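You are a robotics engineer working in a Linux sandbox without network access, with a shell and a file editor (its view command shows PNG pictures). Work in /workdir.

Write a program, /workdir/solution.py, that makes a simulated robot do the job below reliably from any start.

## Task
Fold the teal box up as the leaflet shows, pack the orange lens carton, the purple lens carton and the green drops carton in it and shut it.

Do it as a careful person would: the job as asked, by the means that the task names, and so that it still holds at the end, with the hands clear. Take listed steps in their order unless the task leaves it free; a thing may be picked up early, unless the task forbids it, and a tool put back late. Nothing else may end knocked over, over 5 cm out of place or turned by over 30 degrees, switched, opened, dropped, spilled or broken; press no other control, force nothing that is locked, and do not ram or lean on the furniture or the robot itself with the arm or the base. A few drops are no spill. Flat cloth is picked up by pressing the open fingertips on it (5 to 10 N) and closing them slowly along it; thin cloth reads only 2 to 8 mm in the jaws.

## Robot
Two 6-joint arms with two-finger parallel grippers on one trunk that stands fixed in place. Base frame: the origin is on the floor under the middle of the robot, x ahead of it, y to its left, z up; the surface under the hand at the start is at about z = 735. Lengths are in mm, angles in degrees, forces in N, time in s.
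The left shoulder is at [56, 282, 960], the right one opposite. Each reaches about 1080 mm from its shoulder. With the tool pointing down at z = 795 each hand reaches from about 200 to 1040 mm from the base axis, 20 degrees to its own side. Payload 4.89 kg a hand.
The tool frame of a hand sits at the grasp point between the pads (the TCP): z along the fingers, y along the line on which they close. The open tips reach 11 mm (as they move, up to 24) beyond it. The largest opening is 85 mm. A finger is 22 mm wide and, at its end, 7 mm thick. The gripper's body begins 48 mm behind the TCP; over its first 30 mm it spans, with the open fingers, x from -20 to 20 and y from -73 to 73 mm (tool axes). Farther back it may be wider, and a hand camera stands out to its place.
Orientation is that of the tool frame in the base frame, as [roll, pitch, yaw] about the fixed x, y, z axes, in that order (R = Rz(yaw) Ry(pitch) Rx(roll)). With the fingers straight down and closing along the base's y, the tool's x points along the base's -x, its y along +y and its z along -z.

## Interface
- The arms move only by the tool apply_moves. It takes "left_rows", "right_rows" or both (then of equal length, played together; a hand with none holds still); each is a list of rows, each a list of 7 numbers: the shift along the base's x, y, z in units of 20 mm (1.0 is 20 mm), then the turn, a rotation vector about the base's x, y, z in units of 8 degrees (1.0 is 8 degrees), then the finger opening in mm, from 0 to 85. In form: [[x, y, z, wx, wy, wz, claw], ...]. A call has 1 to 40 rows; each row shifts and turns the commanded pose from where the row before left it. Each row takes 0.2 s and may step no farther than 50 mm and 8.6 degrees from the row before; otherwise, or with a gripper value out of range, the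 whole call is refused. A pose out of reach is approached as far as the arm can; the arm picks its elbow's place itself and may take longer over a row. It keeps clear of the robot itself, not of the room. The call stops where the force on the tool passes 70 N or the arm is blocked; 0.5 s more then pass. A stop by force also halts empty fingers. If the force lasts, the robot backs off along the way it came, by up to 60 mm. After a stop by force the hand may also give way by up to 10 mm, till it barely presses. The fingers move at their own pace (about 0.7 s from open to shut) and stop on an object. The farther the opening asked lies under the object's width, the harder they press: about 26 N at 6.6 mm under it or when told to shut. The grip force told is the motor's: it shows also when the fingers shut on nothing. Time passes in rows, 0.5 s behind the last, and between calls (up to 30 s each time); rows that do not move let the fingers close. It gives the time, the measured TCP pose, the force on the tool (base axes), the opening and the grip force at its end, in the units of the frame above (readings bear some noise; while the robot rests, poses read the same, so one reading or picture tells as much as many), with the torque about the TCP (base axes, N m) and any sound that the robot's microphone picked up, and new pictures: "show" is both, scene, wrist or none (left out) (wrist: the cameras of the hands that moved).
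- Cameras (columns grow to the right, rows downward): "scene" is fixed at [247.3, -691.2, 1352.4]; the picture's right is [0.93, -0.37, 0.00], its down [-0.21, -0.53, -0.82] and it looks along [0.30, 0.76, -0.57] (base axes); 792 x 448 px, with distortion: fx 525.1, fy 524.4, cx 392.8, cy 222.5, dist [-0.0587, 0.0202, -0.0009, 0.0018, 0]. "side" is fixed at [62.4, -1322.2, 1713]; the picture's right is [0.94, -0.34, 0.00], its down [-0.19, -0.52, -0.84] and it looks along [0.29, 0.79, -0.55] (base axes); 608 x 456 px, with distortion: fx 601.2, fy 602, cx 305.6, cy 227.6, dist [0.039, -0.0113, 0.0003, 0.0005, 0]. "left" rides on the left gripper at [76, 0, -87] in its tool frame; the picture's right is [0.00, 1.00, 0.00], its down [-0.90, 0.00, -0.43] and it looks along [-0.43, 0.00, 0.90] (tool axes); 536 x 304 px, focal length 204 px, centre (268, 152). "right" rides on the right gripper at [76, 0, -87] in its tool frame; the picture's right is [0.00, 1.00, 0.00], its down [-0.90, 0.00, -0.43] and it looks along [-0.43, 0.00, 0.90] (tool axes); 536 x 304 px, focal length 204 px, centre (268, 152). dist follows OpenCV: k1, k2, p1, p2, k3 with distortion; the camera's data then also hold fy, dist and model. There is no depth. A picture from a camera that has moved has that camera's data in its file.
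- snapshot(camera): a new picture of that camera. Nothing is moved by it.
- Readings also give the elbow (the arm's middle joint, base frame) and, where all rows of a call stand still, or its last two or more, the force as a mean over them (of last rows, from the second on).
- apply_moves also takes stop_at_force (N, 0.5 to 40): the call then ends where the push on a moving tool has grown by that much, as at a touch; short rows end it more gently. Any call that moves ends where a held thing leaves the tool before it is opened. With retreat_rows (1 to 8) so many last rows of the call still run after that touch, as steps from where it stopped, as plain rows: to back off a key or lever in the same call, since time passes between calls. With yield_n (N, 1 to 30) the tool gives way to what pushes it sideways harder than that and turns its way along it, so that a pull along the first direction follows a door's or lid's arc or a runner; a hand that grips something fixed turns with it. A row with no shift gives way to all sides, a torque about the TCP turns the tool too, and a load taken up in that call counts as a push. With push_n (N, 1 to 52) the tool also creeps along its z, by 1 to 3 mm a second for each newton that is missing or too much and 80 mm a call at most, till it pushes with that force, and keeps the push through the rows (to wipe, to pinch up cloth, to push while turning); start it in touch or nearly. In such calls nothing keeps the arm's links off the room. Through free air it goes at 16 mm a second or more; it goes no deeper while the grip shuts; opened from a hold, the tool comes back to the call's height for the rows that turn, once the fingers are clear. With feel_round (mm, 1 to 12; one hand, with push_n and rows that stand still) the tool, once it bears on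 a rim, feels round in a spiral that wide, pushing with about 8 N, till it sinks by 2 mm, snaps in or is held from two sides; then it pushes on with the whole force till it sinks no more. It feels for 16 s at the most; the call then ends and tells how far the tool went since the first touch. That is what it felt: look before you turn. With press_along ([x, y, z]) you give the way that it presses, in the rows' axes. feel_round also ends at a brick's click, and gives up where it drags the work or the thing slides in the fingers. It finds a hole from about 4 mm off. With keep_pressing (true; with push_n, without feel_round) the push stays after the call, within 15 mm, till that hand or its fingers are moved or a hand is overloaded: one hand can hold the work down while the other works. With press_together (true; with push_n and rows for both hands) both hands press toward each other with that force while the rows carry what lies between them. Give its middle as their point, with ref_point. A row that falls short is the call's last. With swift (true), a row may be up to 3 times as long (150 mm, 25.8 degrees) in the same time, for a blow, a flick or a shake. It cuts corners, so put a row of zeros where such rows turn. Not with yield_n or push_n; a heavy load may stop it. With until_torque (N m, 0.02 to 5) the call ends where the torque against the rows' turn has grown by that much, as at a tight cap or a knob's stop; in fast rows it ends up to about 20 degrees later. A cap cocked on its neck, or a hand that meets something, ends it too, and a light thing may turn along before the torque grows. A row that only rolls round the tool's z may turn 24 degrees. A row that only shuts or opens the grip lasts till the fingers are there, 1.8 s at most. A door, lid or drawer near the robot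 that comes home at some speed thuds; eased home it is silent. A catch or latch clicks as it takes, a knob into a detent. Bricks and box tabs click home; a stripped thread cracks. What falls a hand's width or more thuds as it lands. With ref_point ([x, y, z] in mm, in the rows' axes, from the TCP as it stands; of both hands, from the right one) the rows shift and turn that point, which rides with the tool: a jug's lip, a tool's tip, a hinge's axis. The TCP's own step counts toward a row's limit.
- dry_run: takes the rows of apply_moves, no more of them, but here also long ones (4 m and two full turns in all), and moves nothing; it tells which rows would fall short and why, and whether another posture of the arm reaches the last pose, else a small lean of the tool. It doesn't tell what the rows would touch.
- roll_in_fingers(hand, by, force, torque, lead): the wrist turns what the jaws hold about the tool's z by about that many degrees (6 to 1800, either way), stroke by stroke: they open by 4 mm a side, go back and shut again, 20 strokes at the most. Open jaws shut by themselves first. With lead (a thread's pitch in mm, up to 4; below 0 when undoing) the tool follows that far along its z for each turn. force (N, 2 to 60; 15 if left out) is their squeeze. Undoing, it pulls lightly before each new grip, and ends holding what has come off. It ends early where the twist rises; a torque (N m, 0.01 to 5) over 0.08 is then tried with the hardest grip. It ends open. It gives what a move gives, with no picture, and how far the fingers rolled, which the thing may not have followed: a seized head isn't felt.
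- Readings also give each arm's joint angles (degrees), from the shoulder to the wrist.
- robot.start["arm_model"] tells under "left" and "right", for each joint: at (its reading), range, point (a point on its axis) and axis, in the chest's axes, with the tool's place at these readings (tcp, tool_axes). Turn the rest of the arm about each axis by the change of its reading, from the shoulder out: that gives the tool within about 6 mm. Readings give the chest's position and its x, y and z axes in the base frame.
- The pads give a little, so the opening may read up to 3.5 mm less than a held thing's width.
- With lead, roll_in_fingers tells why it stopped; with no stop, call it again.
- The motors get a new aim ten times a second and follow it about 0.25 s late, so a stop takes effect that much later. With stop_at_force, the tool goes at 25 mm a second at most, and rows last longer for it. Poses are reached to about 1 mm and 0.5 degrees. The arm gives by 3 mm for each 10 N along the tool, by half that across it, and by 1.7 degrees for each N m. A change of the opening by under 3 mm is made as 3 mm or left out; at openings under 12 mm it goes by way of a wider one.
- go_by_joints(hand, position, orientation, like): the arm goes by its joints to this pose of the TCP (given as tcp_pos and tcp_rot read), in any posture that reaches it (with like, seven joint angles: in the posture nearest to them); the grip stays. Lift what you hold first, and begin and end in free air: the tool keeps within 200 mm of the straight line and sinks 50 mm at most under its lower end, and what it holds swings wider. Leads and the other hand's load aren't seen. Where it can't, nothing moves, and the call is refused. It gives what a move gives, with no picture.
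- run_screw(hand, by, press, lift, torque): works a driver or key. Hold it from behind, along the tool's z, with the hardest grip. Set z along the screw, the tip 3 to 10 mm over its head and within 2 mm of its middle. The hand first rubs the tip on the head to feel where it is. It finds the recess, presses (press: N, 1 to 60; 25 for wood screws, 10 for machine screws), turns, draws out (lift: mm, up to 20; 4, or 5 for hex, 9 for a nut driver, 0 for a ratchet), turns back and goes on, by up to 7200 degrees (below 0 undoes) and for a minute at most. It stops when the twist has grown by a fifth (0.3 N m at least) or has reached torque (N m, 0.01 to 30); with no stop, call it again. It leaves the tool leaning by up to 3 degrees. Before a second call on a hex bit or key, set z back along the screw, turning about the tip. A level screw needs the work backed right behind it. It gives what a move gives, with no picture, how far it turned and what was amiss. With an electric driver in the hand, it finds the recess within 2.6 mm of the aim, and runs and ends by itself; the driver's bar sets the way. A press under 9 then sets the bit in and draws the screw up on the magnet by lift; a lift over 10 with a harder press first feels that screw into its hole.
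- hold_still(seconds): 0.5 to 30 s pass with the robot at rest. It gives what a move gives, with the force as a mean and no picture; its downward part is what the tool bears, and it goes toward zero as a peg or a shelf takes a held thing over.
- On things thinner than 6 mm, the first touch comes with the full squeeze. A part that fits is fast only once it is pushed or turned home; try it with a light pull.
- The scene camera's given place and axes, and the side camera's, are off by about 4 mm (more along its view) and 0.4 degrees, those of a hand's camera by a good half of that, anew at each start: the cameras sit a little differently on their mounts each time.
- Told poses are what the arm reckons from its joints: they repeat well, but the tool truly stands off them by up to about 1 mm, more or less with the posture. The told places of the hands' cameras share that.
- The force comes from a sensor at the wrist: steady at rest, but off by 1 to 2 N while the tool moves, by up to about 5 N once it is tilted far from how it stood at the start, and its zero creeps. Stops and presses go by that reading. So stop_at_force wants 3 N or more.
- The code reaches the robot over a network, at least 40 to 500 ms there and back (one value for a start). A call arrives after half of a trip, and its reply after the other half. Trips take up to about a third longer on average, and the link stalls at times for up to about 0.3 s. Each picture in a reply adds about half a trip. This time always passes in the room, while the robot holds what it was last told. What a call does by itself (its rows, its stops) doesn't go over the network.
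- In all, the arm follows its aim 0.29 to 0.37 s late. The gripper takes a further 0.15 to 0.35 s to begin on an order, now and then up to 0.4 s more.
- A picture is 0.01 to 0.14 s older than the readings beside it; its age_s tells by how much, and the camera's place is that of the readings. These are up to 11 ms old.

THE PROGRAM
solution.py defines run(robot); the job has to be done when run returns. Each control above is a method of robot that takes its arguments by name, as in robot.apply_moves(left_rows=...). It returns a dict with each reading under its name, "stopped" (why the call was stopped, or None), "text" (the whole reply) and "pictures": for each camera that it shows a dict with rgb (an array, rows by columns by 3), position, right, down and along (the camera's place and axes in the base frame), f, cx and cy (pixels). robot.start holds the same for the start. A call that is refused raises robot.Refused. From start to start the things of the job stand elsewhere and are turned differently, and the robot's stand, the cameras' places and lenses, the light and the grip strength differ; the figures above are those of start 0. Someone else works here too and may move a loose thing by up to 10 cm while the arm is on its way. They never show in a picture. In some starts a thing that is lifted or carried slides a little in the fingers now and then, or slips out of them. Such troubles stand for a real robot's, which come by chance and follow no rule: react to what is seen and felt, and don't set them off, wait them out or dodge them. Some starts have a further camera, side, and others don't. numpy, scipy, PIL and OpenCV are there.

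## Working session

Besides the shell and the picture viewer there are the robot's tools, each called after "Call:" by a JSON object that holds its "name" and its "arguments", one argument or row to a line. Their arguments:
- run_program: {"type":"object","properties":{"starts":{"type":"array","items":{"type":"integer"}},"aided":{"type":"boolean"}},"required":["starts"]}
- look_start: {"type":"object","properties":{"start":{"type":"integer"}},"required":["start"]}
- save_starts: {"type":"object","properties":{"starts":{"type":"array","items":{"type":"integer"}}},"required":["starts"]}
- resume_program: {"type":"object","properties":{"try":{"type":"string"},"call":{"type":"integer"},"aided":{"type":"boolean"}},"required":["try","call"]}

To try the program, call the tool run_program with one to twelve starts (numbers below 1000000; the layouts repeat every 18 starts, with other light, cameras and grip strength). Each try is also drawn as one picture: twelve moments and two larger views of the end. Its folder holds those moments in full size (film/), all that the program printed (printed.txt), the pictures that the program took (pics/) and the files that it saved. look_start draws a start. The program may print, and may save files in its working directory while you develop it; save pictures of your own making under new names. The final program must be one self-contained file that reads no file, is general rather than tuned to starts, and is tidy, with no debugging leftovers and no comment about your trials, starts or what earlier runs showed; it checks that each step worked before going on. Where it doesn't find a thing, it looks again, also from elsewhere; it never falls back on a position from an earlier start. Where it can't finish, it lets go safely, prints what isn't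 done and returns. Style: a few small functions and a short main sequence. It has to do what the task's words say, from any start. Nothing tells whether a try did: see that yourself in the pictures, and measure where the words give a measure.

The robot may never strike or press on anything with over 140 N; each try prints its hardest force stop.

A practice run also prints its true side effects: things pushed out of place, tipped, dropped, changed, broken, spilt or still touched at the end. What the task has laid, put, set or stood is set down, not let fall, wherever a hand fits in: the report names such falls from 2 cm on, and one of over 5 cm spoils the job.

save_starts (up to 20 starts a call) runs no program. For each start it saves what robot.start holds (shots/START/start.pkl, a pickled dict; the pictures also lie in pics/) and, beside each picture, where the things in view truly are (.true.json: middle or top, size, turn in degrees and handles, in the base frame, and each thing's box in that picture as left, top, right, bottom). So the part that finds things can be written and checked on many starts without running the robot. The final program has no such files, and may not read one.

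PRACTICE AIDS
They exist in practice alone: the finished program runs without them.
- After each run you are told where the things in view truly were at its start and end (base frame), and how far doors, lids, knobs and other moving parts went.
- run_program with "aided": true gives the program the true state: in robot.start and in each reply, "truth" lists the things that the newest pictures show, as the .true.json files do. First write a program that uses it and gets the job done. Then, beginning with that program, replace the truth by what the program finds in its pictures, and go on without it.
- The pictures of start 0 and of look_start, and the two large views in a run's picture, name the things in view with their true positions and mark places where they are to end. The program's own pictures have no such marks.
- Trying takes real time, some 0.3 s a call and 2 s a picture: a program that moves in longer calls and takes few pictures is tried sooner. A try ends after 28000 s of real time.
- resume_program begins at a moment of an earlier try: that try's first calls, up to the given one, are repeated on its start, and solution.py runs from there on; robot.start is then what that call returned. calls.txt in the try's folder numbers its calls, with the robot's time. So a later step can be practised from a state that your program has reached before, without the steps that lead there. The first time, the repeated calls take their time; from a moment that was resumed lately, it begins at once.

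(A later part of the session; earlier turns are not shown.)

```bash
cd /workdir; cat src/a_model.py src/b_vision.py
```

```text
"""Fold the teal mailer box, pack the three cartons in it and shut it.

Box frame: the origin lies on the table under the middle of the box's floor, v points to the lid
and u across. The "front" hand works on the side of the front wall, the "back" hand on the side
of the lid. Folded card springs back, so each panel is folded well past its place and held there,
while the other hand pins the box to the table.
"""
import re
from collections import namedtuple
from contextlib import suppress

import cv2
import numpy as np
from scipy.optimize import least_squares, minimize
from scipy.spatial.transform import Rotation

TABLE = 735.0
U, V, Z = np.eye(3)
BASE = np.zeros(3)                       # the base frame, at the table's height, as a thing's pose
ARM_BASE = {"left": np.array([60.0, 420.0]), "right": np.array([60.0, -420.0])}
CAMERA = np.array([76.0, 0.0, -87.0])    # a hand's camera in its tool frame
HALF = 1.3                               # half the card's thickness
WALL = 53.5                              # a wall's height from hinge to hinge
GRIP_HEIGHT = 6                          # the fingertips over a gripped carton's underside
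TEAL = 175                               # hues are in degrees
MARGIN = 30                              # pixels added round a picture
CELL = 5                                 # the grid on which the table is mapped
CELLS = np.mgrid[150:1150:CELL, -750:800:CELL, TABLE:TABLE + 1][..., 0].transpose(1, 2, 0)
Pose = namedtuple("Pose", "place axes opening")
# A carton is set down at its "entry" (u, v, turn), where the hand fits in, then slid to u = "slot".
Carton = namedtuple("Carton", "name hue chroma size entry slot")
CARTONS = [Carton("green drops carton", 130, 0.075, (84, 36, 18), (0, 52, 0), 0),
           Carton("orange lens carton", 24, 0.35, (92, 44, 19), (12, -17, 90), 42),
           Carton("purple lens carton", 268, 0.1, (92, 44, 19), (-17, -17, 90), -17)]


class Failed(Exception):
    """A step that could not be done."""


# ---------------------------------------------------------------- geometry

def cos(degrees):
    return np.cos(np.radians(degrees))


def sin(degrees):
    return np.sin(np.radians(degrees))


def at(u, v, z=0.0):
    return np.array([u, v, z], float)


def turn(axis, degrees):
    return cv2.Rodrigues(np.radians(degrees) * np.asarray(axis, float))[0]


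def wrap(degrees, period=360):
    return (degrees + period / 2) % period - period / 2


def placed(points, pose):
    """Points of a thing in the base frame; its pose is x, y and turn."""
    return points @ turn(Z, pose[2]).T + [pose[0], pose[1], TABLE]


def relative(pose, frame):
    """A thing's pose in the frame of another."""
    return np.r_[(at(*pose[:2]) - at(*frame[:2])) @ turn(Z, frame[2])[:, :2], wrap(pose[2] - frame[2])]


def close_to(pose, other, distance, degrees):
    offset = relative(pose, other)
    return np.hypot(*offset[:2]) < distance and abs(offset[2]) < degrees


def tool(fingers, camera):
    """Tool axes with the fingers along one direction and the camera toward another."""
    x = camera - fingers * (camera @ fingers)
    x = x / np.linalg.norm(x)
    return np.c_[x, np.cross(fingers, x), fingers]


def lean(side, degrees, camera):
    """Tool axes with the fingers down and the hand leaning toward a side."""
    return tool(-sin(degrees) * side - cos(degrees) * Z, camera)


def finger_length(opening):
    return 24 - 57.15 + np.sqrt(57.15 ** 2 - (opening / 2 - 5.6) ** 2)


def tips(frame, point, axes, opening=0, side=0 * U):
    """The pose that brings the fingertips' middle, or the pad on one side, to a point of a thing."""
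    offset = at(0, np.sign(axes[:, 1] @ side) * opening / 2, finger_length(opening))
    return Pose(placed(point - axes @ offset, frame), turn(Z, frame[2]) @ axes, opening)


def eye(frame, point, camera, tilt=0):
    """The pose that brings the hand's camera to a point, on that side of the hand."""
    axes = lean(-camera, tilt, camera)
    return Pose(placed(point - axes @ CAMERA, frame), turn(Z, frame[2]) @ axes, 85)


def spaced(start, poses, step):
    """A path through these poses, one pose for each row of a move."""
    path = []
    for pose in poses:
        shift, spin = pose.place - start.place, Rotation.from_matrix(pose.axes @ start.axes.T).as_rotvec(degrees=True)
        count = int(np.ceil(max(np.linalg.norm(shift) / step, np.linalg.norm(spin) / 8, 1)))
        path += [Pose(start.place + shift * k / count, turn(spin, k / count) @ start.axes, pose.opening)
                 for k in range(1, count + 1)]
        start = pose
    return path


def block(carton, margin=0):
    """A carton's corners in its own frame, the lower four first."""
    corners = np.array([(x, y, z) for z in (0, 2) for x, y in ((-1, -1), (1, -1), (1, 1), (-1, 1))])
    return corners * (np.array(carton.size) / 2 + [margin, margin, 0])


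def make_panels():
    """The blank as it lies flat. Each panel: parent, a point of its hinge, way out, outline."""
    def strip(*corners):
        return list(corners) + [(-u, v) for u, v in corners[::-1]]

    panels = {"floor": (None, (0, 0), U, strip((76.5, -82), (76.5, 81))),
              "front": ("floor", (0, -82), -V, strip((77, -82), (77, -135.5))),
              "top": ("front", (0, -135.5), -V, strip((73.5, -135.5), (73.5, -142))),
              "inner": ("top", (0, -142), -V, strip((73.5, -142), (70.5, -192.3), (59, -192.3), (59, -195.3),
                                                    (25, -195.3), (25, -192.3))),
              "back": ("floor", (0, 81), V, strip((77, 81), (77, 134.5))),
              "lid": ("back", (0, 134.5), V, strip((72.3, 134.5), (72.3, 288))),
              "flap": ("lid", (0, 288), V, strip((67, 288), (55, 332)))}
    side = [(76.5, -79.3), (129, -79.3), (129, 79.3), (76.5, 79.3)]
    ear = [(79.5, 79.3), (127, 79.3), (127, 118), (117.5, 138), (79.5, 138)]
    wing = [(72.3, 141), (84, 146), (104, 166), (116.5, 190), (116.5, 263), (72.3, 280)]
    for s in (1, -1):
        panels["side", s] = ("floor", (76.5 * s, 0), s * U, [(s * u, v) for u, v in side])
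        panels["wing", s] = ("lid", (72.3 * s, 0), s * U, [(s * u, v) for u, v in wing])
        for e in (1, -1):
            panels["ear", s, e] = (("side", s), (0, 79.3 * e), e * V, [(s * u, e * v) for u, v in ear])
    return {name: (parent, at(*hinge, HALF), out, np.array([at(*p, HALF) for p in outline]))
            for name, (parent, hinge, out, outline) in panels.items()}


PANELS = make_panels()
SPRUNG = {"front": 52, "top": 35, "inner": 70}    # the front wall, rolled over and let go
LOCKED = dict.fromkeys([*SPRUNG, ("side", 1), ("side", -1)], 90)


def folded(angles):
    """Each panel's turn and shift from flat, for these hinge angles."""
    moves = {None: (np.eye(3), np.zeros(3))}
    for name, (parent, hinge, out, _) in PANELS.items():
        fold = turn(np.cross(out, Z), angles.get(name, 0))
        rotation, shift = moves[parent]
        moves[name] = (rotation @ fold, rotation @ (hinge - fold @ hinge) + shift)
    return moves


def outlines(angles, pose):
    """Each panel's corners in the base frame."""
    moves = folded(angles)
    return {name: placed(PANELS[name][3] @ moves[name][0].T + moves[name][1], pose) for name in PANELS}


def rim(corners, spacing):
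    """Points along a closed outline, clear of its corners, with the outline's direction at each."""
    points, directions = [], []
    for a, b in zip(corners, np.roll(corners, -1, 0)):
        length = np.linalg.norm(b - a)
        for t in np.arange(4, length - 3, spacing):
            points.append(a + (b - a) * t / length)
            directions.append((b - a) / length)
    return np.array(points), np.array(directions)


# ---------------------------------------------------------------- seeing

class View:
    """A hand camera's picture, balanced so that the table is white."""

    def __init__(self, picture, mount):
        rgb = picture["rgb"].astype(np.float32)
        pixels = rgb[::3, ::3].reshape(-1, 3)
        pixels = pixels[np.ptp(pixels, axis=1) < 0.3 * pixels.max(1)]
        light, level = pixels.sum(1), np.percentile(pixels.sum(1), 85)
        self.rgb = rgb / np.median(pixels[(light > 0.75 * level) & (light <= level)], 0)
        smooth = cv2.GaussianBlur(self.rgb, (0, 0), 0.7)
        self.hue, strength, light = cv2.split(cv2.cvtColor(smooth, cv2.COLOR_RGB2HSV))
        self.chroma = strength * light
        self.teal = (abs(wrap(self.hue - TEAL)) < 20) & (strength > 0.33) & (self.chroma > 0.07)
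        self.dark = (light < 0.4) & ~self.teal
        self.evidence = np.where(self.teal, 1, np.where(self.dark, 0, -1)).astype(np.float32)
        self.place = np.array(picture["position"], float)
        self.axes = np.array([picture["right"], picture["down"], picture["along"]], float)
        self.f, self.centre = picture["f"], np.array([picture["cx"], picture["cy"]]) - 0.5
        self.mount = mount    # how the camera truly sits: a shift in mm and a turn in mrad

    def project(self, points, mount=None):
        mount = self.mount if mount is None else mount
        local = (points - self.place) @ self.axes.T
        local = local + mount[:3] + np.cross(mount[3:] / 1000, local)
        return self.f * local[..., :2] / np.maximum(local[..., 2:], 10) + self.centre

    def ground(self, pixels, z):
        rays = np.c_[(pixels - self.centre) / self.f, np.ones(len(pixels))] @ self.axes
        return self.place + rays * (z - self.place[2]) / np.minimum(rays[:, 2:], -0.05)

    def cover(self, polygons):
        mask = np.zeros(self.teal.shape, np.uint8)
        for corners in polygons:
            cv2.fillPoly(mask, [np.rint(16 * self.project(corners)).astype(np.int32)], 1, shift=4)
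        return mask


def sample(image, pixels, outside=0.0):
    pixels = pixels.astype(np.float32)
    return cv2.remap(image.astype(np.float32), pixels[..., 0], pixels[..., 1], cv2.INTER_LINEAR,
                     borderMode=cv2.BORDER_CONSTANT, borderValue=outside)


def silhouette(view, angles, pose, skip):
    """Points of the box's expected outline in a view: panel, flat place, pixel, outward normal."""
    moves, mask = folded(angles), view.cover(outlines(angles, pose).values())
    viewer = turn(Z, -pose[2]) @ (view.place - [pose[0], pose[1], TABLE])
    for name in PANELS:
        if name in skip:
            continue
        rotation, shift = moves[name]
        flat, along = rim(PANELS[name][3], 5)
        flat[:, 2] += HALF * np.sign((rotation.T @ (viewer - shift))[2] - HALF)
        pixels, ahead = (view.project(placed(p @ rotation.T + shift, pose)) for p in (flat, flat + along))
        normals = (ahead - pixels)[:, ::-1] * [1, -1]
        normals /= np.linalg.norm(normals, axis=1, keepdims=True) + 1e-9
        for way in (normals, -normals):
            probes = pixels[:, None] + way[:, None] * np.array([3, 5.5, -2.5, -5])[:, None]
            covered = sample(mask, probes, 0.5)
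            keep = (covered[:, :2].max(1) < 0.1) & (covered[:, 2:].min(1) > 0.9)
            if keep.any():
                yield name, flat[keep], pixels[keep], way[keep]


def find_edges(view, pixels, normals, reach):
    """How far along each normal teal turns into table (nan where it doesn't), and which are unhidden."""
    steps = np.arange(-reach - 4, reach + 4.1, 0.5)
    probes = pixels[:, None] + normals[:, None] * steps[:, None]
    teal = sample(np.maximum(view.rgb[..., 1] - view.rgb[..., 0], 0), probes)
    dark = sample(view.dark, probes, 1.0)
    offsets = np.full(len(pixels), np.nan)
    for i, line in enumerate(teal):
        k = 8 + np.argmax(np.convolve(line, [-1] * 8 + [0] + [1] * 8, "valid"))
        inner, outer = line[k - 8:k - 4].mean(), line[k + 5:k + 9].mean()
        if inner > 0.08 and outer < 0.35 * inner and dark[i, k + 4:k + 9].max() < 0.5:
            offsets[i] = steps[k - 4] - 0.25 + 0.5 * np.clip((line[k - 4:k + 5] - outer) / (inner - outer), 0, 1).sum()
    return offsets, dark[:, abs(steps) <= 4].max(1) < 0.5


def fit_box(views, angles, pose, free=(), skip=(), calibrate=False):
    """Fit the pose, the free hinges and perhaps the camera's mount to the teal outline.

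    Returns the pose, the angles, the mount and the share of the outline that is where it should be."""
    start = np.r_[pose, [angles[name] for name in free], views[0].mount, 0.0]
    spread = np.r_[100, 100, 50, [30] * len(free), np.repeat([0.8, 1.5], 3) * (1 if calibrate else 1e-4), 0.5]

    def unpack(x):
        return x[:3], {**angles, **dict(zip(free, x[3:-7]))}, x[-7:-1]

    def misses(x, matches):
        now, bent, mount = unpack(x)
        moves = folded(bent)
        return np.concatenate([[0.0]] + [
            ((view.project(placed(flat @ moves[name][0].T + moves[name][1], now), mount) - seen) * way).sum(1) + x[-1]
            for view, name, flat, seen, way in matches])

    x = start
    for reach in (12, 7, 3, 3):
        matches, expected = [], 0
        for view in views:
            for name, flat, pixels, way in silhouette(view, unpack(x)[1], x[:3], skip):
                offsets, unhidden = find_edges(view, pixels, way, reach)
                ok = np.isfinite(offsets)
                matches.append((view, name, flat[ok], (pixels + way * offsets[:, None])[ok], way[ok]))
                expected += (unhidden | ok).sum()
        x = start + spread * least_squares(
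            lambda d: np.r_[misses(start + spread * d, matches), 0.5 * d], (x - start) / spread,
            loss="cauchy", f_scale=reach / 5, x_scale="jac", max_nfev=12).x
    return (*unpack(x), (abs(misses(x, matches)) < 1.2).sum() / max(expected, 40))


def search_box(views, angles, skip=()):
    """The box's pose and the quality of its fit, wherever it lies in these views."""
    shape = outlines(angles, (0, 0, 0)).values()
    points = np.concatenate([c.mean(0) + (c - c.mean(0)) * share for c in shape for share in (0.4, 0.9)])
    maps = [cv2.GaussianBlur(view.evidence, (0, 0), 3) for view in views]
    places = np.mgrid[200:1000:14, -500:600:14, 0:1].reshape(3, -1).T.astype(float)
    places = places[sum(sample(m, v.project(places + TABLE * Z)[None])[0] for v, m in zip(views, maps)) > 0]
    if not len(places):
        return None, 0.0
    guesses = []
    for yaw in range(-180, 180, 5):
        trial = places[:, None] + points @ turn(Z, yaw).T
        score = sum(sample(m, v.project(trial)).sum(1) for v, m in zip(views, maps))
        guesses.append((score.max(), (*places[score.argmax(), :2], yaw)))
    fits = [fit_box(views, angles, guess, skip=skip) for _, guess in sorted(guesses)[-3:]]
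    pose, _, _, quality = max(fits, key=lambda fit: fit[3])
    return pose, quality


def likeliest(view, shapes, pose):
    """Of several sets of hinge angles, the one with which the box best covers the teal in a view."""
    return max(shapes, key=lambda angles: (view.cover(outlines(angles, pose).values()) * view.evidence).sum())


def find_carton(view, carton, bottom=0.0):
    """A carton's pose in a view, and how well its coloured faces and its label match there, from 0 to 1."""
    shown = np.clip(view.chroma / carton.chroma - 0.5, 0, 1) * (abs(wrap(view.hue - carton.hue)) < 22)
    shown = np.pad(cv2.morphologyEx(shown.astype(np.float32), cv2.MORPH_CLOSE, np.ones((3, 3))), MARGIN)
    unhidden = np.pad(~view.dark, MARGIN) | (shown > 0.5)
    corners = block(carton) + bottom * Z
    label = corners[4:] * [1, 0.3, 1] - 0.27 * carton.size[1] * V

    def match(pose, window):
        drawn = np.zeros(4 * np.array(shown[window].shape), np.uint8)
        for points, value in ((corners, 255), (label, 0)):
            pixels = 4 * (view.project(placed(points, pose)) + MARGIN + 0.5 - [window[1].start, window[0].start]) - 0.5
            cv2.fillConvexPoly(drawn, cv2.convexHull(np.rint(16 * pixels).astype(np.int32)), value, shift=4)
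        drawn = cv2.resize(drawn, shown[window].shape[::-1], interpolation=cv2.INTER_AREA) / 255
        visible = (drawn * unhidden[window]).sum()
        return 2 * (drawn * shown[window]).sum() / (visible + shown[window].sum()), visible / (drawn.sum() + 1)

    _, blobs, stats, _ = cv2.connectedComponentsWithStats(cv2.dilate(np.uint8(shown > 0.5), np.ones((9, 9))))
    best = None, 0.0
    for blob in 1 + np.argsort(-stats[1:, cv2.CC_STAT_AREA])[:3]:
        left, top, width, height, area = stats[blob]
        if 400 < area < 40000:
            window = np.s_[max(0, top - 30):top + height + 30, max(0, left - 30):left + width + 30]
            pixels = np.argwhere((blobs == blob) & (shown > 0.5))[:, ::-1] - MARGIN
            middle, (a, b), yaw = cv2.minAreaRect(np.float32(view.ground(pixels, TABLE + corners[4, 2])[:, :2]))
            for flip in (0, 180):
                pose = np.array([*middle, yaw + 90 * (a < b) + flip])
                for size in (6, 2):
                    pose = minimize(lambda x: -match(x, window)[0], pose, method="Nelder-Mead", options=dict(
                        initial_simplex=pose + size * np.eye(4, 3), xatol=0.2, fatol=0.001)).x
                best = max(best, (pose, np.prod(match(pose, window))), key=lambda found: found[1])
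    return best
```

```bash
cd /workdir; cat src/c_place.py src/d_rig.py src/e_find.py
```

```text
# ---------------------------------------------------------------- making room

def room_map(views, things):
    """For each cell of the table, the distance to anything but these things: a rim, a wall, the leaflet."""
    plain = np.zeros(CELLS.shape[:2], bool)
    cluttered = plain.copy()
    for view in views:
        fingers = view.dark.astype(np.uint8)
        fingers[:int(view.centre[1]) + 20] = 0
        hidden = cv2.dilate(fingers, np.ones((23, 23), np.uint8)) > 0
        own = cv2.dilate(view.cover(things), np.ones((17, 17), np.uint8)) > 0
        shade = np.log(cv2.GaussianBlur(view.rgb, (0, 0), 1.0) + 0.1)
        contrast = cv2.morphologyEx(shade, cv2.MORPH_GRADIENT, np.ones((5, 5), np.uint8)).max(2)
        pixels = view.project(CELLS)
        plain |= sample(~hidden, pixels) > 0.9
        cluttered |= sample(((contrast > 0.2) | view.dark | view.teal) & ~own & ~hidden, pixels) > 0.3
    free = np.pad(plain & ~cluttered, 1).astype(np.uint8)
    _, labels, stats, _ = cv2.connectedComponentsWithStats(cv2.morphologyEx(free, cv2.MORPH_OPEN, np.ones((25, 25))))
    table = labels == 1 + stats[1:, cv2.CC_STAT_AREA].argmax()
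    return CELL * cv2.distanceTransform(table.astype(np.uint8), cv2.DIST_L2, 5)[1:-1, 1:-1]


def room_at(room, points):
    return sample(room, (points[..., 1::-1] - CELLS[0, 0, 1::-1]) / CELL)


def strain(name, points):
    """By how much these points lie outside the comfortable reach of an arm."""
    distance = np.linalg.norm(points[..., :2] - ARM_BASE[name], axis=-1)
    return np.maximum(0, np.maximum(330 - distance, distance - 850))


def roles(yaw):
    """The names of the front hand and the back hand."""
    return ("right", "left") if cos(yaw) > 0 else ("left", "right")


def choose_workplace(room, box):
    """Where to fold: square to the robot, with room all round and within reach of both arms."""
    yaw = 0 if cos(box[2]) > 0 else 180
    front, back = roles(yaw)
    places = np.mgrid[350:850:10, -200:300:10, TABLE:TABLE + 1].reshape(3, -1).T[:, None]
    ahead = turn(Z, yaw) @ V
    needed = np.array([u * U + v * ahead for u in range(-150, 201, 25) for v in range(-240, 381, 20)])
    cost = np.maximum(0, 30 - room_at(room, places + needed)).reshape(len(places), 15, -1).max(2).sum(1)
    for name, works in ((front, [(-120, 0), (120, 0), (0, -230), (0, 215)]), (back, [(-110, 230), (110, 230), (0, 340)])):
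        cost += 2 * strain(name, places + [u * U + v * ahead for u, v in works]).sum(1)
    cost += 0.05 * np.linalg.norm(places[:, 0, :2] - (at(480, 0) - 30 * ahead)[:2], axis=1)
    return np.array([*places[cost.argmin(), 0, :2], yaw])


def trail(start, end):
    """The table's cells that the flat box covers on its way between two poses, or that the hands need there."""
    mask = np.zeros(CELLS.shape[:2], np.uint8)
    shapes = [placed(np.array([at(-165, -250), at(165, -250), at(165, 385), at(-165, 385)]), end)]
    for share in np.linspace(0, 1, 12):
        shapes += outlines({}, start + share * np.r_[end[:2] - start[:2], wrap(end[2] - start[2])]).values()
    for corners in shapes:
        cv2.fillPoly(mask, [np.rint((corners[:, 1::-1] - CELLS[0, 0, 1::-1]) / CELL).astype(np.int32)], 1)
    return CELL * cv2.distanceTransform(1 - mask, cv2.DIST_L2, 5)


def choose_parking(room, clear, name, carton, others, workplace):
    """A free place for a carton, off the box's trail and within reach of that arm."""
    cost = 3 * np.maximum(0, 90 - room) + np.maximum(0, 110 - clear) + 5 * np.maximum(0, 60 - clear)
    cost = cost + 3 * strain(name, CELLS) + 0.15 * np.linalg.norm(CELLS[..., :2] - carton[:2], axis=-1)
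    cost += 0.1 * np.linalg.norm(CELLS[..., :2] - workplace[:2], axis=-1)
    for other in others:
        cost += 5 * np.maximum(0, 120 - np.linalg.norm(CELLS[..., :2] - other[:2], axis=-1))
    return np.r_[CELLS.reshape(-1, 3)[cost.argmin(), :2], 90]


# ---------------------------------------------------------------- moving

class Hand:
    """One arm: where it was last sent, what it reads and what it sees."""

    def __init__(self, rig, name):
        self.rig, self.name, self.mount, self.pressing = rig, name, np.zeros(6), False
        self.aim = Pose(None, None, min(85, round(float(self.read("opening")))))
        self.sync()

    def read(self, key):
        return np.array(self.rig.reply[f"{self.name}_{key}"], float)

    def sync(self):
        """Take the measured pose as the one that the next rows start from."""
        axes = Rotation.from_euler("xyz", self.read("tcp_rot"), degrees=True).as_matrix()
        self.aim = Pose(self.read("tcp_pos"), axes, self.aim.opening)

    def shifted(self, shift, opening=None):
        return Pose(self.aim.place + shift, self.aim.axes, self.aim.opening if opening is None else opening)

    def rows(self, path):
        rows = []
        for pose in path:
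            spin = Rotation.from_matrix(pose.axes @ self.aim.axes.T).as_rotvec(degrees=True)
            rows.append([*(pose.place - self.aim.place) / 20, *spin / 8, pose.opening])
            self.aim = pose
        return np.array(rows).tolist()

    def move(self, poses, **options):
        return self.rig.move({self: poses}, **options)

    def touch(self, pose, force, step):
        """Move toward a pose until something is felt. Returns how far short of it that was."""
        self.move([pose], step=step, stop_at_force=force)
        return np.linalg.norm(self.read("tcp_pos") - pose.place)

    def grip(self, opening):
        self.move([self.shifted(0, opening)] * 4)
        return float(self.read("opening"))

    def press(self, force, along=-Z, seconds=1.2):
        """Press on, and keep pressing until this hand is moved again."""
        self.move([self.aim] * round(5 * seconds), push_n=force, press_along=along.tolist(), keep_pressing=True)
        self.pressing = True

    def lift_off(self):
        if self.pressing:
            self.pressing = False
            self.move([self.shifted(30 * Z)] * 2, step=15)
            self.sync()

    def travel(self, pose, clearance=45):
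        """Go to a pose through free air, over the box, with the camera passing on the robot's side."""
        self.lift_off()
        stops = [pose]
        if self.aim.axes[:, 0] @ pose.axes[:, 0] < 0.1:
            stops.insert(0, Pose((self.aim.place + pose.place) / 2, tool(-Z, -U), pose.opening))
        path = [self.aim] + spaced(self.aim, stops, 40)
        path = [p._replace(place=np.r_[p.place[:2], max(p.place[2], self.rig.height(p.place) + clearance + 20)])
                for p in path]
        self.move(path + [pose] * 3, step=48)
        self.sync()
        if np.linalg.norm(self.aim.place - pose.place) > 12:
            raise Failed(f"the {self.name} hand cannot get there")

    def rest(self):
        self.travel(tips(BASE, at(440, 1.25 * ARM_BASE[self.name][1], 260), tool(-Z, -U), 85))

    def look(self, pose=None):
        if pose is not None:
            self.travel(pose)
        return View(self.rig.robot.snapshot(camera=self.name)["pictures"][self.name], self.mount)


class Rig:
    """The robot's two hands, and what is known of the box, the cartons and the table."""

    def __init__(self, robot):
        self.robot, self.reply = robot, robot.start
        self.hands = {name: Hand(self, name) for name in ARM_BASE}
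        self.box = self.workplace = self.room = self.front = self.back = self.near = None
        self.angles = {}
        self.cartons = dict.fromkeys(CARTONS)    # those not packed yet, with their poses

    def tips(self, *arguments):
        return tips(self.box, *arguments)

    def height(self, place):
        """How high the things on the table stand round a place."""
        if self.box is None:
            return TABLE + 60
        points = np.concatenate([rim(corners, 20)[0] for corners in outlines(self.angles, self.box).values()])
        distance = np.linalg.norm(points[:, :2] - place[:2], axis=1)
        return max(TABLE + 20, (points[:, 2] - 1.5 * np.maximum(0, distance - 80)).max())

    def wait(self, seconds):
        self.reply = self.robot.hold_still(seconds=seconds)

    def move(self, poses, step=40, **options):
        """Send hands through their lists of poses. Returns False if a touch ended the move."""
        paths = {hand: spaced(hand.aim, wanted, step) for hand, wanted in poses.items()}
        count = max(map(len, paths.values()))
        paths = {hand: path + path[-1:] * (count - len(path)) for hand, path in paths.items()}
        for first in range(0, count, 40):
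            rows = {f"{hand.name}_rows": hand.rows(path[first:first + 40]) for hand, path in paths.items()}
            self.reply = self.robot.apply_moves(**rows, **options)
            why = self.reply["stopped"]
            if not why:
                continue
            for hand in paths:
                hand.sync()
            if "held thing left" in why:
                done = min(count - 1, first + int(re.search(r"row (\d+)", why).group(1)))
                return self.move({hand: path[done:] for hand, path in paths.items()}, step, **options)
            if "as much as was asked" in why:
                return False
            raise Failed(why)
        return True

    def withdraw(self):
        """Let go of whatever is held or pressed, and take both hands away."""
        for hand in sorted(self.hands.values(), key=lambda hand: hand.pressing):
            with suppress(Failed):
                hand.lift_off()
                hand.sync()
                if hand.read("opening") > 15 and hand.read("grasp_force") > 10:
                    hand.touch(hand.shifted((TABLE + 20 - hand.aim.place[2]) * Z), 4, 10)
                if hand.aim.place[2] < TABLE + 200:
                    hand.grip(min(85, round(float(hand.read("opening"))) + 6))
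                    hand.move([hand.shifted(-60 * hand.aim.axes[:, 2])], step=15)
            with suppress(Failed):
                hand.rest()


# ---------------------------------------------------------------- finding and arranging things

def survey(rig):
    """Look the table over from high up with both hands, for the box and the cartons."""
    views = []
    for hand in rig.hands.values():
        hand.lift_off()
    rig.move({hand: [hand.shifted(max(0, TABLE + 365 - hand.aim.place[2]) * Z)] for hand in rig.hands.values()})
    for x, y, tilt in ((380, 0.6, 10), (600, 0.6, 0), (480, 1.0, 10), (700, 0.4, 10)):
        rig.move({hand: [eye(BASE, at(x, y * ARM_BASE[name][1], 450), -U, tilt)] * 3
                  for name, hand in rig.hands.items()})
        views += [hand.look() for hand in rig.hands.values()]
        if len(views) > 2 and recognise(rig, views):
            return views
    raise Failed("the box and the cartons were not all found")


def recognise(rig, views):
    """Update the poses of the box and the cartons from these views. Returns whether all were found."""
    box, quality = None, 0
    if rig.box is not None:
        box, _, _, quality = fit_box(views, rig.angles, rig.box)
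    if quality < 0.5:
        box, quality = search_box(views, rig.angles)
    if quality < 0.4:
        return False
    rig.box = box
    for carton in rig.cartons:
        pose, match = max((find_carton(view, carton) for view in views), key=lambda found: found[1])
        if match < 0.65:
            return False
        rig.cartons[carton] = pose
    return True


def locate(rig, hand, v, *hinges):
    """Look at the box from above one end and update its pose, and perhaps some hinges' angles."""
    view, angles = hand.look(eye(rig.box, at(0, v, 250), np.sign(v) * V)), {**dict.fromkeys(hinges, 0), **rig.angles}
    if hinges:
        angles = likeliest(view, [{**angles, hinges[0]: angle} for angle in range(0, 121, 10)], rig.box)
    box, angles, _, quality = fit_box([view], angles, rig.box, hinges)
    if quality < 0.5:
        raise Failed("the box was not where it had been seen")
    rig.box, rig.angles = box, angles


def calibrate(rig, hand, other):
    """Find how a hand's camera truly sits, from three views of the flat box."""
    other.rest()
    views = [hand.look(eye(rig.box, point + 250 * Z, camera)) for point, camera in
             ((270 * V, V), (30 * V + 110 * rig.near, rig.near), (-180 * V, -V))]
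    box, _, mount, quality = fit_box(views, rig.angles, rig.box, calibrate=True)
    if quality < 0.7:
        raise Failed("the box was not where it had been seen")
    rig.box, hand.mount = box, mount


def feel(rig, hand, point, axes):
    """Set shut fingertips down on a point of the box."""
    hand.travel(rig.tips(at(*point[:2], 70), axes))
    if not 2 < hand.touch(rig.tips(point - 6 * Z, axes), 5, 10) < 14:
        raise Failed("the box was not felt where it had been seen")


def pin(rig, hand, point, axes, force):
    """Hold the box down on the table."""
    feel(rig, hand, point, axes)
    hand.press(force)


def drag(rig):
    """Slide the box to the workplace, with one hand pressing on its floor and one on its lid."""
    start, way = rig.box, np.r_[rig.workplace[:2] - rig.box[:2], wrap(rig.workplace[2] - rig.box[2])]
    points = {rig.front: at(0, -30, 2.6), rig.back: at(0, 215, 2.6)}
    for hand in points:
        hand.rest()
    for hand, point in points.items():
        feel(rig, hand, point, turn(Z, -start[2]) @ lean(np.sign(ARM_BASE[hand.name][1]) * V, 20, -U))
        hand.pressing = True
    shares = np.r_[0, 0, np.linspace(0, 1, 2 + int(np.linalg.norm(way * [1, 1, 4]) / 8))]
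    rig.move({hand: [hand.shifted(placed(point - 4 * Z, start + share * way) - placed(point, start)) for share in shares]
              for hand, point in points.items()})
    rig.box = start + way


def pick(rig, carton, goal):
    """Take a carton by its long sides with a hand that also reaches the goal, and return that hand."""
    for _ in range(5):
        pose, width = rig.cartons[carton], carton.size[1]
        hand, idle = sorted((rig.front, rig.back), key=lambda hand: strain(hand.name, np.array([pose, goal])).sum())
        bottom, axes = 2 * HALF * in_tray(rig, pose), tool(-Z, -np.sign(cos(pose[2])) * U)
        idle.rest()
        seen, match = find_carton(hand.look(tips(pose, at(0, 0, 110), axes, 85)), carton, bottom)
        if match < 0.55:
            survey(rig)
            continue
        rig.cartons[carton] = seen = np.r_[seen[:2], pose[2] + wrap(seen[2] - pose[2], 180)]
        if not close_to(seen, pose, 25, 25):
            continue
        opening = width + (8 if bottom else 18)
        hand.move([tips(seen, at(0, 0, 65 if bottom else 35), axes, opening)] * 3)
        if hand.touch(tips(seen, at(0, 0, bottom + GRIP_HEIGHT), axes, opening), 5, 10) < 4:
            if abs(hand.grip(width - 4) - width) < 4 and hand.read("grasp_force") > 5:
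                return hand
            hand.grip(opening)
    raise Failed(f"the {carton.name} could not be gripped")


def carry(rig, hand, carton, goal, bottom=0.0):
    """Carry the held carton, low over whatever is on the way, and set it down."""
    width, top = carton.size[1], 75 if bottom else 35
    axes = tool(-Z, -np.sign(cos(goal[2] + 10 * np.sign(ARM_BASE[hand.name][1]))) * U)
    hand.travel(tips(goal, at(0, 0, top), axes, width - 4), clearance=18)
    held, match = find_carton(hand.look(), carton, top - GRIP_HEIGHT)
    if hand.read("grasp_force") < 5:
        raise Failed(f"the {carton.name} slipped")
    slid = relative(held, goal)[0] if match > 0.55 else 0
    hand.move([tips(goal, at(-slid, 0, top), axes, width - 4)])
    hand.touch(tips(goal, at(-slid, 0, bottom + GRIP_HEIGHT - 3), axes, width - 4), 4, 5)
    hand.grip(width + 5)
    hand.move([hand.shifted(70 * Z)], step=15)
    rig.cartons[carton] = goal


def in_tray(rig, pose):
    return bool((abs(relative(pose, rig.box)[:2]) < 75).all())


def arrange(rig):
    """Move the cartons out of the way and the box to the workplace."""
    for _ in range(8):
        clear = trail(rig.box, rig.workplace)
        blocking = [carton for carton, pose in rig.cartons.items()
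                    if room_at(clear, placed(block(carton), pose)[None]).min() < 20]
        if not blocking and close_to(rig.box, rig.workplace, 15, 4):
            return
        for carton in blocking:
            pose = rig.cartons[carton]
            name = min((rig.front, rig.back), key=lambda hand: strain(hand.name, pose)).name
            others = [other for key, other in rig.cartons.items() if key != carton]
            goal = choose_parking(rig.room, clear, name, pose, others, rig.workplace)
            carry(rig, pick(rig, carton, goal), carton, goal)
        if not blocking:
            drag(rig)
        survey(rig)
    raise Failed("there is no room to fold the box")


def make_room(rig):
    """Find everything, choose where to fold and lay the box there."""
    views = survey(rig)
    things = [placed(block(carton, 12)[4:], pose) for carton, pose in rig.cartons.items()]
    rig.room = room_map(views, things + list(outlines(rig.angles, rig.box).values()))
    rig.workplace = choose_workplace(rig.room, rig.box)
    rig.front, rig.back = (rig.hands[name] for name in roles(rig.workplace[2]))
    rig.near = -np.sign(cos(rig.workplace[2])) * U
    arrange(rig)
    calibrate(rig, rig.back, rig.front)
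    calibrate(rig, rig.front, rig.back)
```

```bash
cd /workdir; cat src/f_fold.py
```

```text
# ---------------------------------------------------------------- folding

def secure(rig, holder, point, axes, force, v, *hinges):
    """Pin the box with one hand, then find it afresh with the other from over v."""
    if not close_to(rig.box, rig.workplace, 40, 10):
        arrange(rig)
    worker, expected = rig.back if holder is rig.front else rig.front, rig.box
    worker.travel(eye(rig.box, at(0, v, 250), np.sign(v) * V))
    pin(rig, holder, point, axes, force)
    locate(rig, worker, v, *hinges)
    if not close_to(rig.box, expected, 10, 4):
        raise Failed("the box has moved")


def check(rig, hand, v, least, *hinges):
    locate(rig, hand, v, *hinges)
    angle = sum(rig.angles[hinge] for hinge in hinges)
    if angle < least:
        raise Failed(f"it sprang back to {angle:.0f} degrees")


def lift_edge(rig, hand, name, along, length, camera, beyond):
    """Push a pad against a panel's edge so that it grips, and raise the panel by it.

    The pad then goes on through further places, given as radius and angle about the hinge."""
    _, hinge, out, _ = PANELS[name]
    axes = lean(out, 5, camera)

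    def pad(radius, angle, z):
        return rig.tips(hinge + along + radius * (cos(angle) * out + sin(angle) * Z) + (z - HALF) * Z, axes, 50, out)

    hand.travel(pad(length + 8, 0, 6))
    z = hand.touch(pad(length + 8, 0, -5), 3, 1) - 5
    hand.move([pad(length - 4, 0, z)], step=4)
    if rig.angles.get(name, 0) < 8:
        hand.move([pad(length - 4, angle, z) for angle in np.r_[0, 0, 0, 0:19:3.5]],
                  push_n=11, press_along=(turn(Z, rig.box[2]) @ -out).tolist())
    hand.move([pad(length - 5, angle, z) for angle in np.linspace(22, 82, 12)] + [pad(*to, z) for to in beyond], step=6)


def fold_over(rig, hand, name, along, length, camera, top, force=None):
    """Lift a flat panel and hold it down far past upright, so that it springs back to its place."""
    _, hinge, out, _ = PANELS[name]
    radius, tilted, heading = length - 12, lean(camera, 20, camera), turn(Z, rig.box[2])

    def corner(angle):
        point = radius * (cos(angle) * out + sin(angle) * Z) + HALF * (sin(angle) * out - cos(angle) * Z)
        return rig.tips(hinge + along + point - 11 * tilted[:, 0] + 10 * camera, tilted, 14, out)

    lift_edge(rig, hand, name, along, length, camera, [(radius + 4, 91), (radius + 1, 97)])
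    hand.move([corner(100)] * 4 + [corner(a) for a in np.linspace(100, top, 9)], step=8)
    if force:
        hand.press(force, heading @ (cos(top) * Z - sin(top) * out), 8)
        hand.pressing = False
        hand.sync()
    else:
        rig.wait(6)
    hand.move([corner(a) for a in np.linspace(top, 100, 5)], step=20)
    hand.move([hand.shifted(heading @ (12 * out + z * Z)) for z in (8, 70)], step=20)


def fold_side(rig, s):
    secure(rig, rig.back, at(-30 * s, 0, 2.6), lean(V, 40, rig.near), 40, -180)
    fold_over(rig, rig.front, ("side", s), -15 * V, 52.5, -V, 137, force=11)
    check(rig, rig.front, -180, 80, ("side", s))


def swing_ear(rig, hand, s, e):
    """Grip an ear from above, swing it far into the box and back to square."""
    def grip(angle, opening, z=24, outward=0):
        way = at(-s * sin(angle), e * cos(angle))
        return rig.tips(at(s * (76.5 + outward), e * 79.3, z) + 44 * way, tool(-Z, -s * rig.near[0] * way), opening)

    for start in (0, 40, 80):
        hand.travel(grip(start, 36, 65, 4))
        if hand.touch(grip(start, 36, 24, 4), 5, 10) < 4:
            hand.move([grip(start, 0, 24, 2)] * 2 + [grip(start, 0)] * 3)
            if 1.5 < hand.read("opening") < 6:
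                break
        hand.move([grip(start, 20, 24)] * 3 + [grip(start, 20, 70)])
    else:
        raise Failed("the ear was not found")
    hand.move([grip(a, 0) for a in np.linspace(start, 151, 22)])
    rig.wait(5)
    hand.move([grip(a, 0) for a in np.linspace(151, 90, 9)])
    held = hand.read("opening") > 1.5
    hand.move([grip(90, 20)] * 3 + [grip(90, 20, 80)])
    if not held:
        raise Failed("the ear slipped")
    rig.angles["ear", s, e] = 89


def fold_ears(rig, e):
    if e < 0:
        secure(rig, rig.back, at(0, 110, 2.6), lean(V, 40, rig.near), 20, -180)
    else:
        secure(rig, rig.front, at(0, -78.7, 56), lean(-V, 30, rig.near), 25, 270)
    for s in (1, -1):
        if ("ear", s, e) not in rig.angles:
            swing_ear(rig, rig.front if e < 0 else rig.back, s, e)


def lift_front(rig):
    """Crease the front wall's inner half, so that a finger gets under it."""
    secure(rig, rig.back, at(0, 50, 2.6), lean(V, 45, rig.near), 38, -180)
    lift_edge(rig, rig.front, "inner", 3 * V, 53.3, rig.near, [(60, 78), (85, 50)])
    check(rig, rig.front, -210, 22, "inner", "front")


def roll_front(rig):
    """Raise the front wall, roll its inner half over the ears, and hold the two loosely together."""
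    def pad(v, z, degrees=20, opening=49, side=V):
        return rig.tips(at(0, v, z) + 20 * rig.near, lean(-V, degrees, rig.near), opening, side)

    def tuck(angle):
        v, degrees = -75.5 + 38 * cos(angle) + HALF * sin(angle), 20 - angle / 3
        return pad(v, 56 - 38 * sin(angle) + HALF * cos(angle), degrees, (v + 83.8) / cos(degrees))

    def squeeze(*openings):
        hand.move([pad(-83.3, 7.5, 0, opening, -V) if opening else pad(-78.7, 7.5, 0, 0)
                   for opening in openings for _ in range(4)])
        return hand.read("opening")

    hand = rig.front
    if rig.angles["front"] > 35:
        hand.travel(pad(-135, 35, 20, 85, -V))
        hand.move([pad(-83.5, 40, 20, 85, -V)], step=8)
    else:
        hand.travel(pad(-210, 12, opening=20))
        hand.move([pad(-91 - 85 * cos(a), 85 * sin(a) - 2, opening=np.clip(a, 20, 49)) for a in (10, *range(10, 91, 5))]
                  + [pad(-82 + a / 14 + 38 * sin(a) - 10 * cos(a), 54.8 + 38 * cos(a) + 2 * sin(a))
                     for a in range(40, 81, 10)], step=7)
    hand.move([tuck(0)] * 4 + [tuck(a) for a in range(5, 61, 5)], step=4)
    hand.move([pad(-83.3, z, 0, 28, -V) for z in (20, 5, 7)], step=3)
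    caught = 7 < squeeze(22, 17, 13, 0) < 13
    squeeze(14, 10)
    return caught


def lock_front(rig):
    """While one hand holds the front wall rolled over, the other presses its tabs into the floor."""
    holder, presser = rig.front, rig.back
    axes, top = lean(cos(25) * V - sin(25) * rig.near, 50, rig.near), at(0, -77, 56) - 50 * rig.near
    if not presser.pressing:
        secure(rig, presser, at(0, 50, 2.6), lean(V, 45, rig.near), 38, -210, "inner", "front")
    try:
        if roll_front(rig):
            presser.lift_off()
            presser.move([rig.tips(top + at(0, 100, 25), axes), rig.tips(top + 20 * Z, axes)], step=20)
            presser.touch(rig.tips(top - 6 * Z, axes), 5, 10)
            presser.press(30)
    finally:
        holder.move([holder.shifted(0, 14)] * 8 + [holder.shifted(0, 24)] * 3 + [holder.shifted(70 * Z, 24)], step=20)
        presser.travel(rig.tips(at(0, 130, 130), axes))
        view = holder.look(eye(rig.box, at(0, -180, 250), -V))
        rig.angles = likeliest(view, [{**rig.angles, **state} for state in (LOCKED, SPRUNG, {})], rig.box)
    if rig.angles["top"] < 90:
        raise Failed("its tabs did not catch")


def fold_wing(rig, s):
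    secure(rig, rig.front, at(-30 * s, 215, 2.6), lean(-V, 40, rig.near), 40, 350)
    fold_over(rig, rig.back, ("wing", s), 230 * V, 44.2, V, 163)
    check(rig, rig.back, 350, 87, ("wing", s))


def fold_flap(rig):
    """The flap is only half folded: its spring against the front wall is what keeps the lid shut."""
    secure(rig, rig.front, at(0, 180, 2.6), lean(-V, 40, rig.near), 40, 370)
    fold_over(rig, rig.back, "flap", 0 * U, 44, rig.near, 101)
    check(rig, rig.back, 370, 45, "flap")


def raise_back(rig):
    """Take the lid by a wing and raise the back wall with it."""
    def grip(angle, opening, away=0):
        axes = turn(U, angle) @ lean(V, 50, -V)
        return rig.tips(at(72.3, 81, HALF) + turn(U, angle) @ at(0, 140, 20) - away * axes[:, 2], axes, opening)

    hand, start = rig.back, rig.angles.get("back", 0)
    secure(rig, rig.front, at(-10, -20, 2.6), lean(-V, 20, -V), 25, 350)
    hand.travel(grip(start, 36, 110))
    hand.move([grip(start, 36)], step=15)
    if not 1.5 < hand.grip(0) < 6:
        raise Failed("the wing was not found")
    hand.move([grip(a, 0) for a in np.linspace(start, 88, 21)])
    rig.wait(5)
    hand.move([grip(a, 0) for a in np.linspace(88, 40, 7)])
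    hand.move([grip(40, 30)] * 3 + [grip(40, 30, 90)])
    rig.angles["back"] = 40
    hand.rest()
    check(rig, rig.front, -130, 28, "back")


# ---------------------------------------------------------------- packing and shutting

def packed(rig, carton):
    """Look into the box: does the carton lie flat in its place?"""
    pose, match = find_carton(rig.front.look(eye(rig.box, at(0, -30, 230), -V, 12)), carton, 2 * HALF)
    if match < 0.55:
        return False
    u, v, yaw = relative(pose, rig.box)
    return abs(u - carton.slot) < 5 and abs(v - carton.entry[1]) < 5 and abs(wrap(yaw - carton.entry[2], 180)) < 6


def pack(rig, carton):
    u, v, yaw = carton.entry
    rig.back.rest()
    locate(rig, rig.front, -130)
    goal = np.r_[placed(at(u, v), rig.box)[:2], rig.box[2] + yaw]
    hand = pick(rig, carton, goal)
    carry(rig, hand, carton, goal, 2 * HALF)
    if carton.slot != u:
        start, end = (x - carton.size[1] / 2 - 11 for x in (u - 8, carton.slot))
        hand.travel(rig.tips(at(start, v, 40), tool(-Z, -V)))
        hand.move([rig.tips(at(x, v, z), tool(-Z, -V)) for x, z in ((start, 10), (end, 10), (end - 4, 10), (end - 4, 70))],
                  step=6)
    rig.back.rest()
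    if not packed(rig, carton):
        raise Failed("it does not lie in its place")
    del rig.cartons[carton]


def shut(rig):
    """Push the lid over from behind, tuck its flap in with the other hand and press it home."""
    front, back, slanted = rig.front, rig.back, lean(-V, 50, rig.near)

    def on_lid(wall, lid, degrees, radius, opening=0):
        along, outward = at(0, cos(wall + lid), sin(wall + lid)), at(0, sin(wall + lid), -cos(wall + lid))
        axes = lean(V, degrees, rig.near)
        across = axes[:, 1] * np.sign(axes[:, 1] @ V)
        point = at(0, 81 + WALL * cos(wall), HALF + WALL * sin(wall)) + radius * along
        return rig.tips(point + (HALF + 2 * abs(across @ outward)) * outward + 2 * across, axes, opening, -V)

    def lowered(gap):
        return on_lid(90, 90 - gap, 27, 74 / cos(gap), 85)

    def on_flap(gap, flap, radius=30, clear=0):
        along, outward = at(0, -cos(flap - gap), -sin(flap - gap)), at(0, -sin(flap - gap), cos(flap - gap))
        point = at(0, 81 - 153.5 * cos(gap), 54.8 + 153.5 * sin(gap)) + radius * along
        return rig.tips(point + (HALF + clear + 4 * abs(slanted[:, 1] @ outward)) * outward, slanted)

    locate(rig, front, -130)
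    pin(rig, front, at(0, -77, 56), slanted, 25)
    back.travel(rig.tips(at(0, 320, 65), lean(V, 60, rig.near)))
    back.move([on_lid(wall, 0, 60, 130) for wall in (22, *range(24, 91, 6))], step=20)
    back.move([on_lid(90, 62 * t, 60 - 33 * t, 130 - 50 * t) for t in np.linspace(0, 1, 16)], step=20)
    back.move([on_lid(90, 62, 27, 80, opening) for opening in (*np.linspace(13, 85, 12), 85, 85)])
    front.lift_off()
    front.move([rig.tips(at(0, v, z), slanted) for v, z in ((-125, 72), (-125, 95))], step=15)
    back.move([lowered(gap) for gap in (26, 24, 22, 21)])
    front.move([on_flap(21, 59, 30, 10)] + [on_flap(21, flap) for flap in np.linspace(55, 115, 13)], step=10)
    gaps = np.linspace(20, 11, 7)
    rig.move({back: [lowered(gap) for gap in gaps], front: [on_flap(gap, 97 + gap * 0.85, 9 + gap) for gap in gaps]})
    front.move([front.shifted(turn(Z, rig.box[2]) @ at(0, -40, 15))], step=8)
    back.move([lowered(gap) for gap in np.linspace(10, -1, 8)])
    back.move([back.shifted(z * Z) for z in (20, 100)], step=20)
    rig.angles.update(back=88, lid=92, flap=87)
    front.rest()
    locate(rig, back, 250, "lid")
    if rig.angles["back"] + rig.angles["lid"] < 176:
        raise Failed("the lid did not stay shut")


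def stand_clear(rig):
    for name, hand in rig.hands.items():
        hand.travel(tips(BASE, at(580, 0.7 * ARM_BASE[name][1], 320), tool(-Z, -U), 85))


# ---------------------------------------------------------------- the job

STEPS = [("make room for the box", make_room),
         ("fold up one side", fold_side, 1), ("fold up the other side", fold_side, -1),
         ("fold in the front ears", fold_ears, -1),
         ("lift the front wall", lift_front), ("roll the front wall over and lock it", lock_front),
         ("fold in the back ears", fold_ears, 1),
         ("fold one wing of the lid", fold_wing, 1), ("fold the other wing of the lid", fold_wing, -1),
         ("fold the lid's flap", fold_flap), ("raise the back wall", raise_back),
         *[(f"pack the {carton.name}", pack, carton) for carton in CARTONS],
         ("shut the lid", shut), ("take the hands away", stand_clear)]


def attempt(rig, what, step, *arguments):
    """Do a step; if it goes wrong, let go, look at everything afresh and try again."""
    for number in range(5):
        try:
            if number:
                survey(rig)
            step(rig, *arguments)
            return True
        except (Failed, rig.robot.Refused) as trouble:
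            print(f"Could not {what}: {trouble}")
            rig.withdraw()
    return False


def run(robot):
    rig = Rig(robot)
    for number, step in enumerate(STEPS):
        if not attempt(rig, *step):
            print("Not done:", ", ".join(what for what, *_ in STEPS[number:]))
            return
    print("The box is folded, packed and shut.")
```

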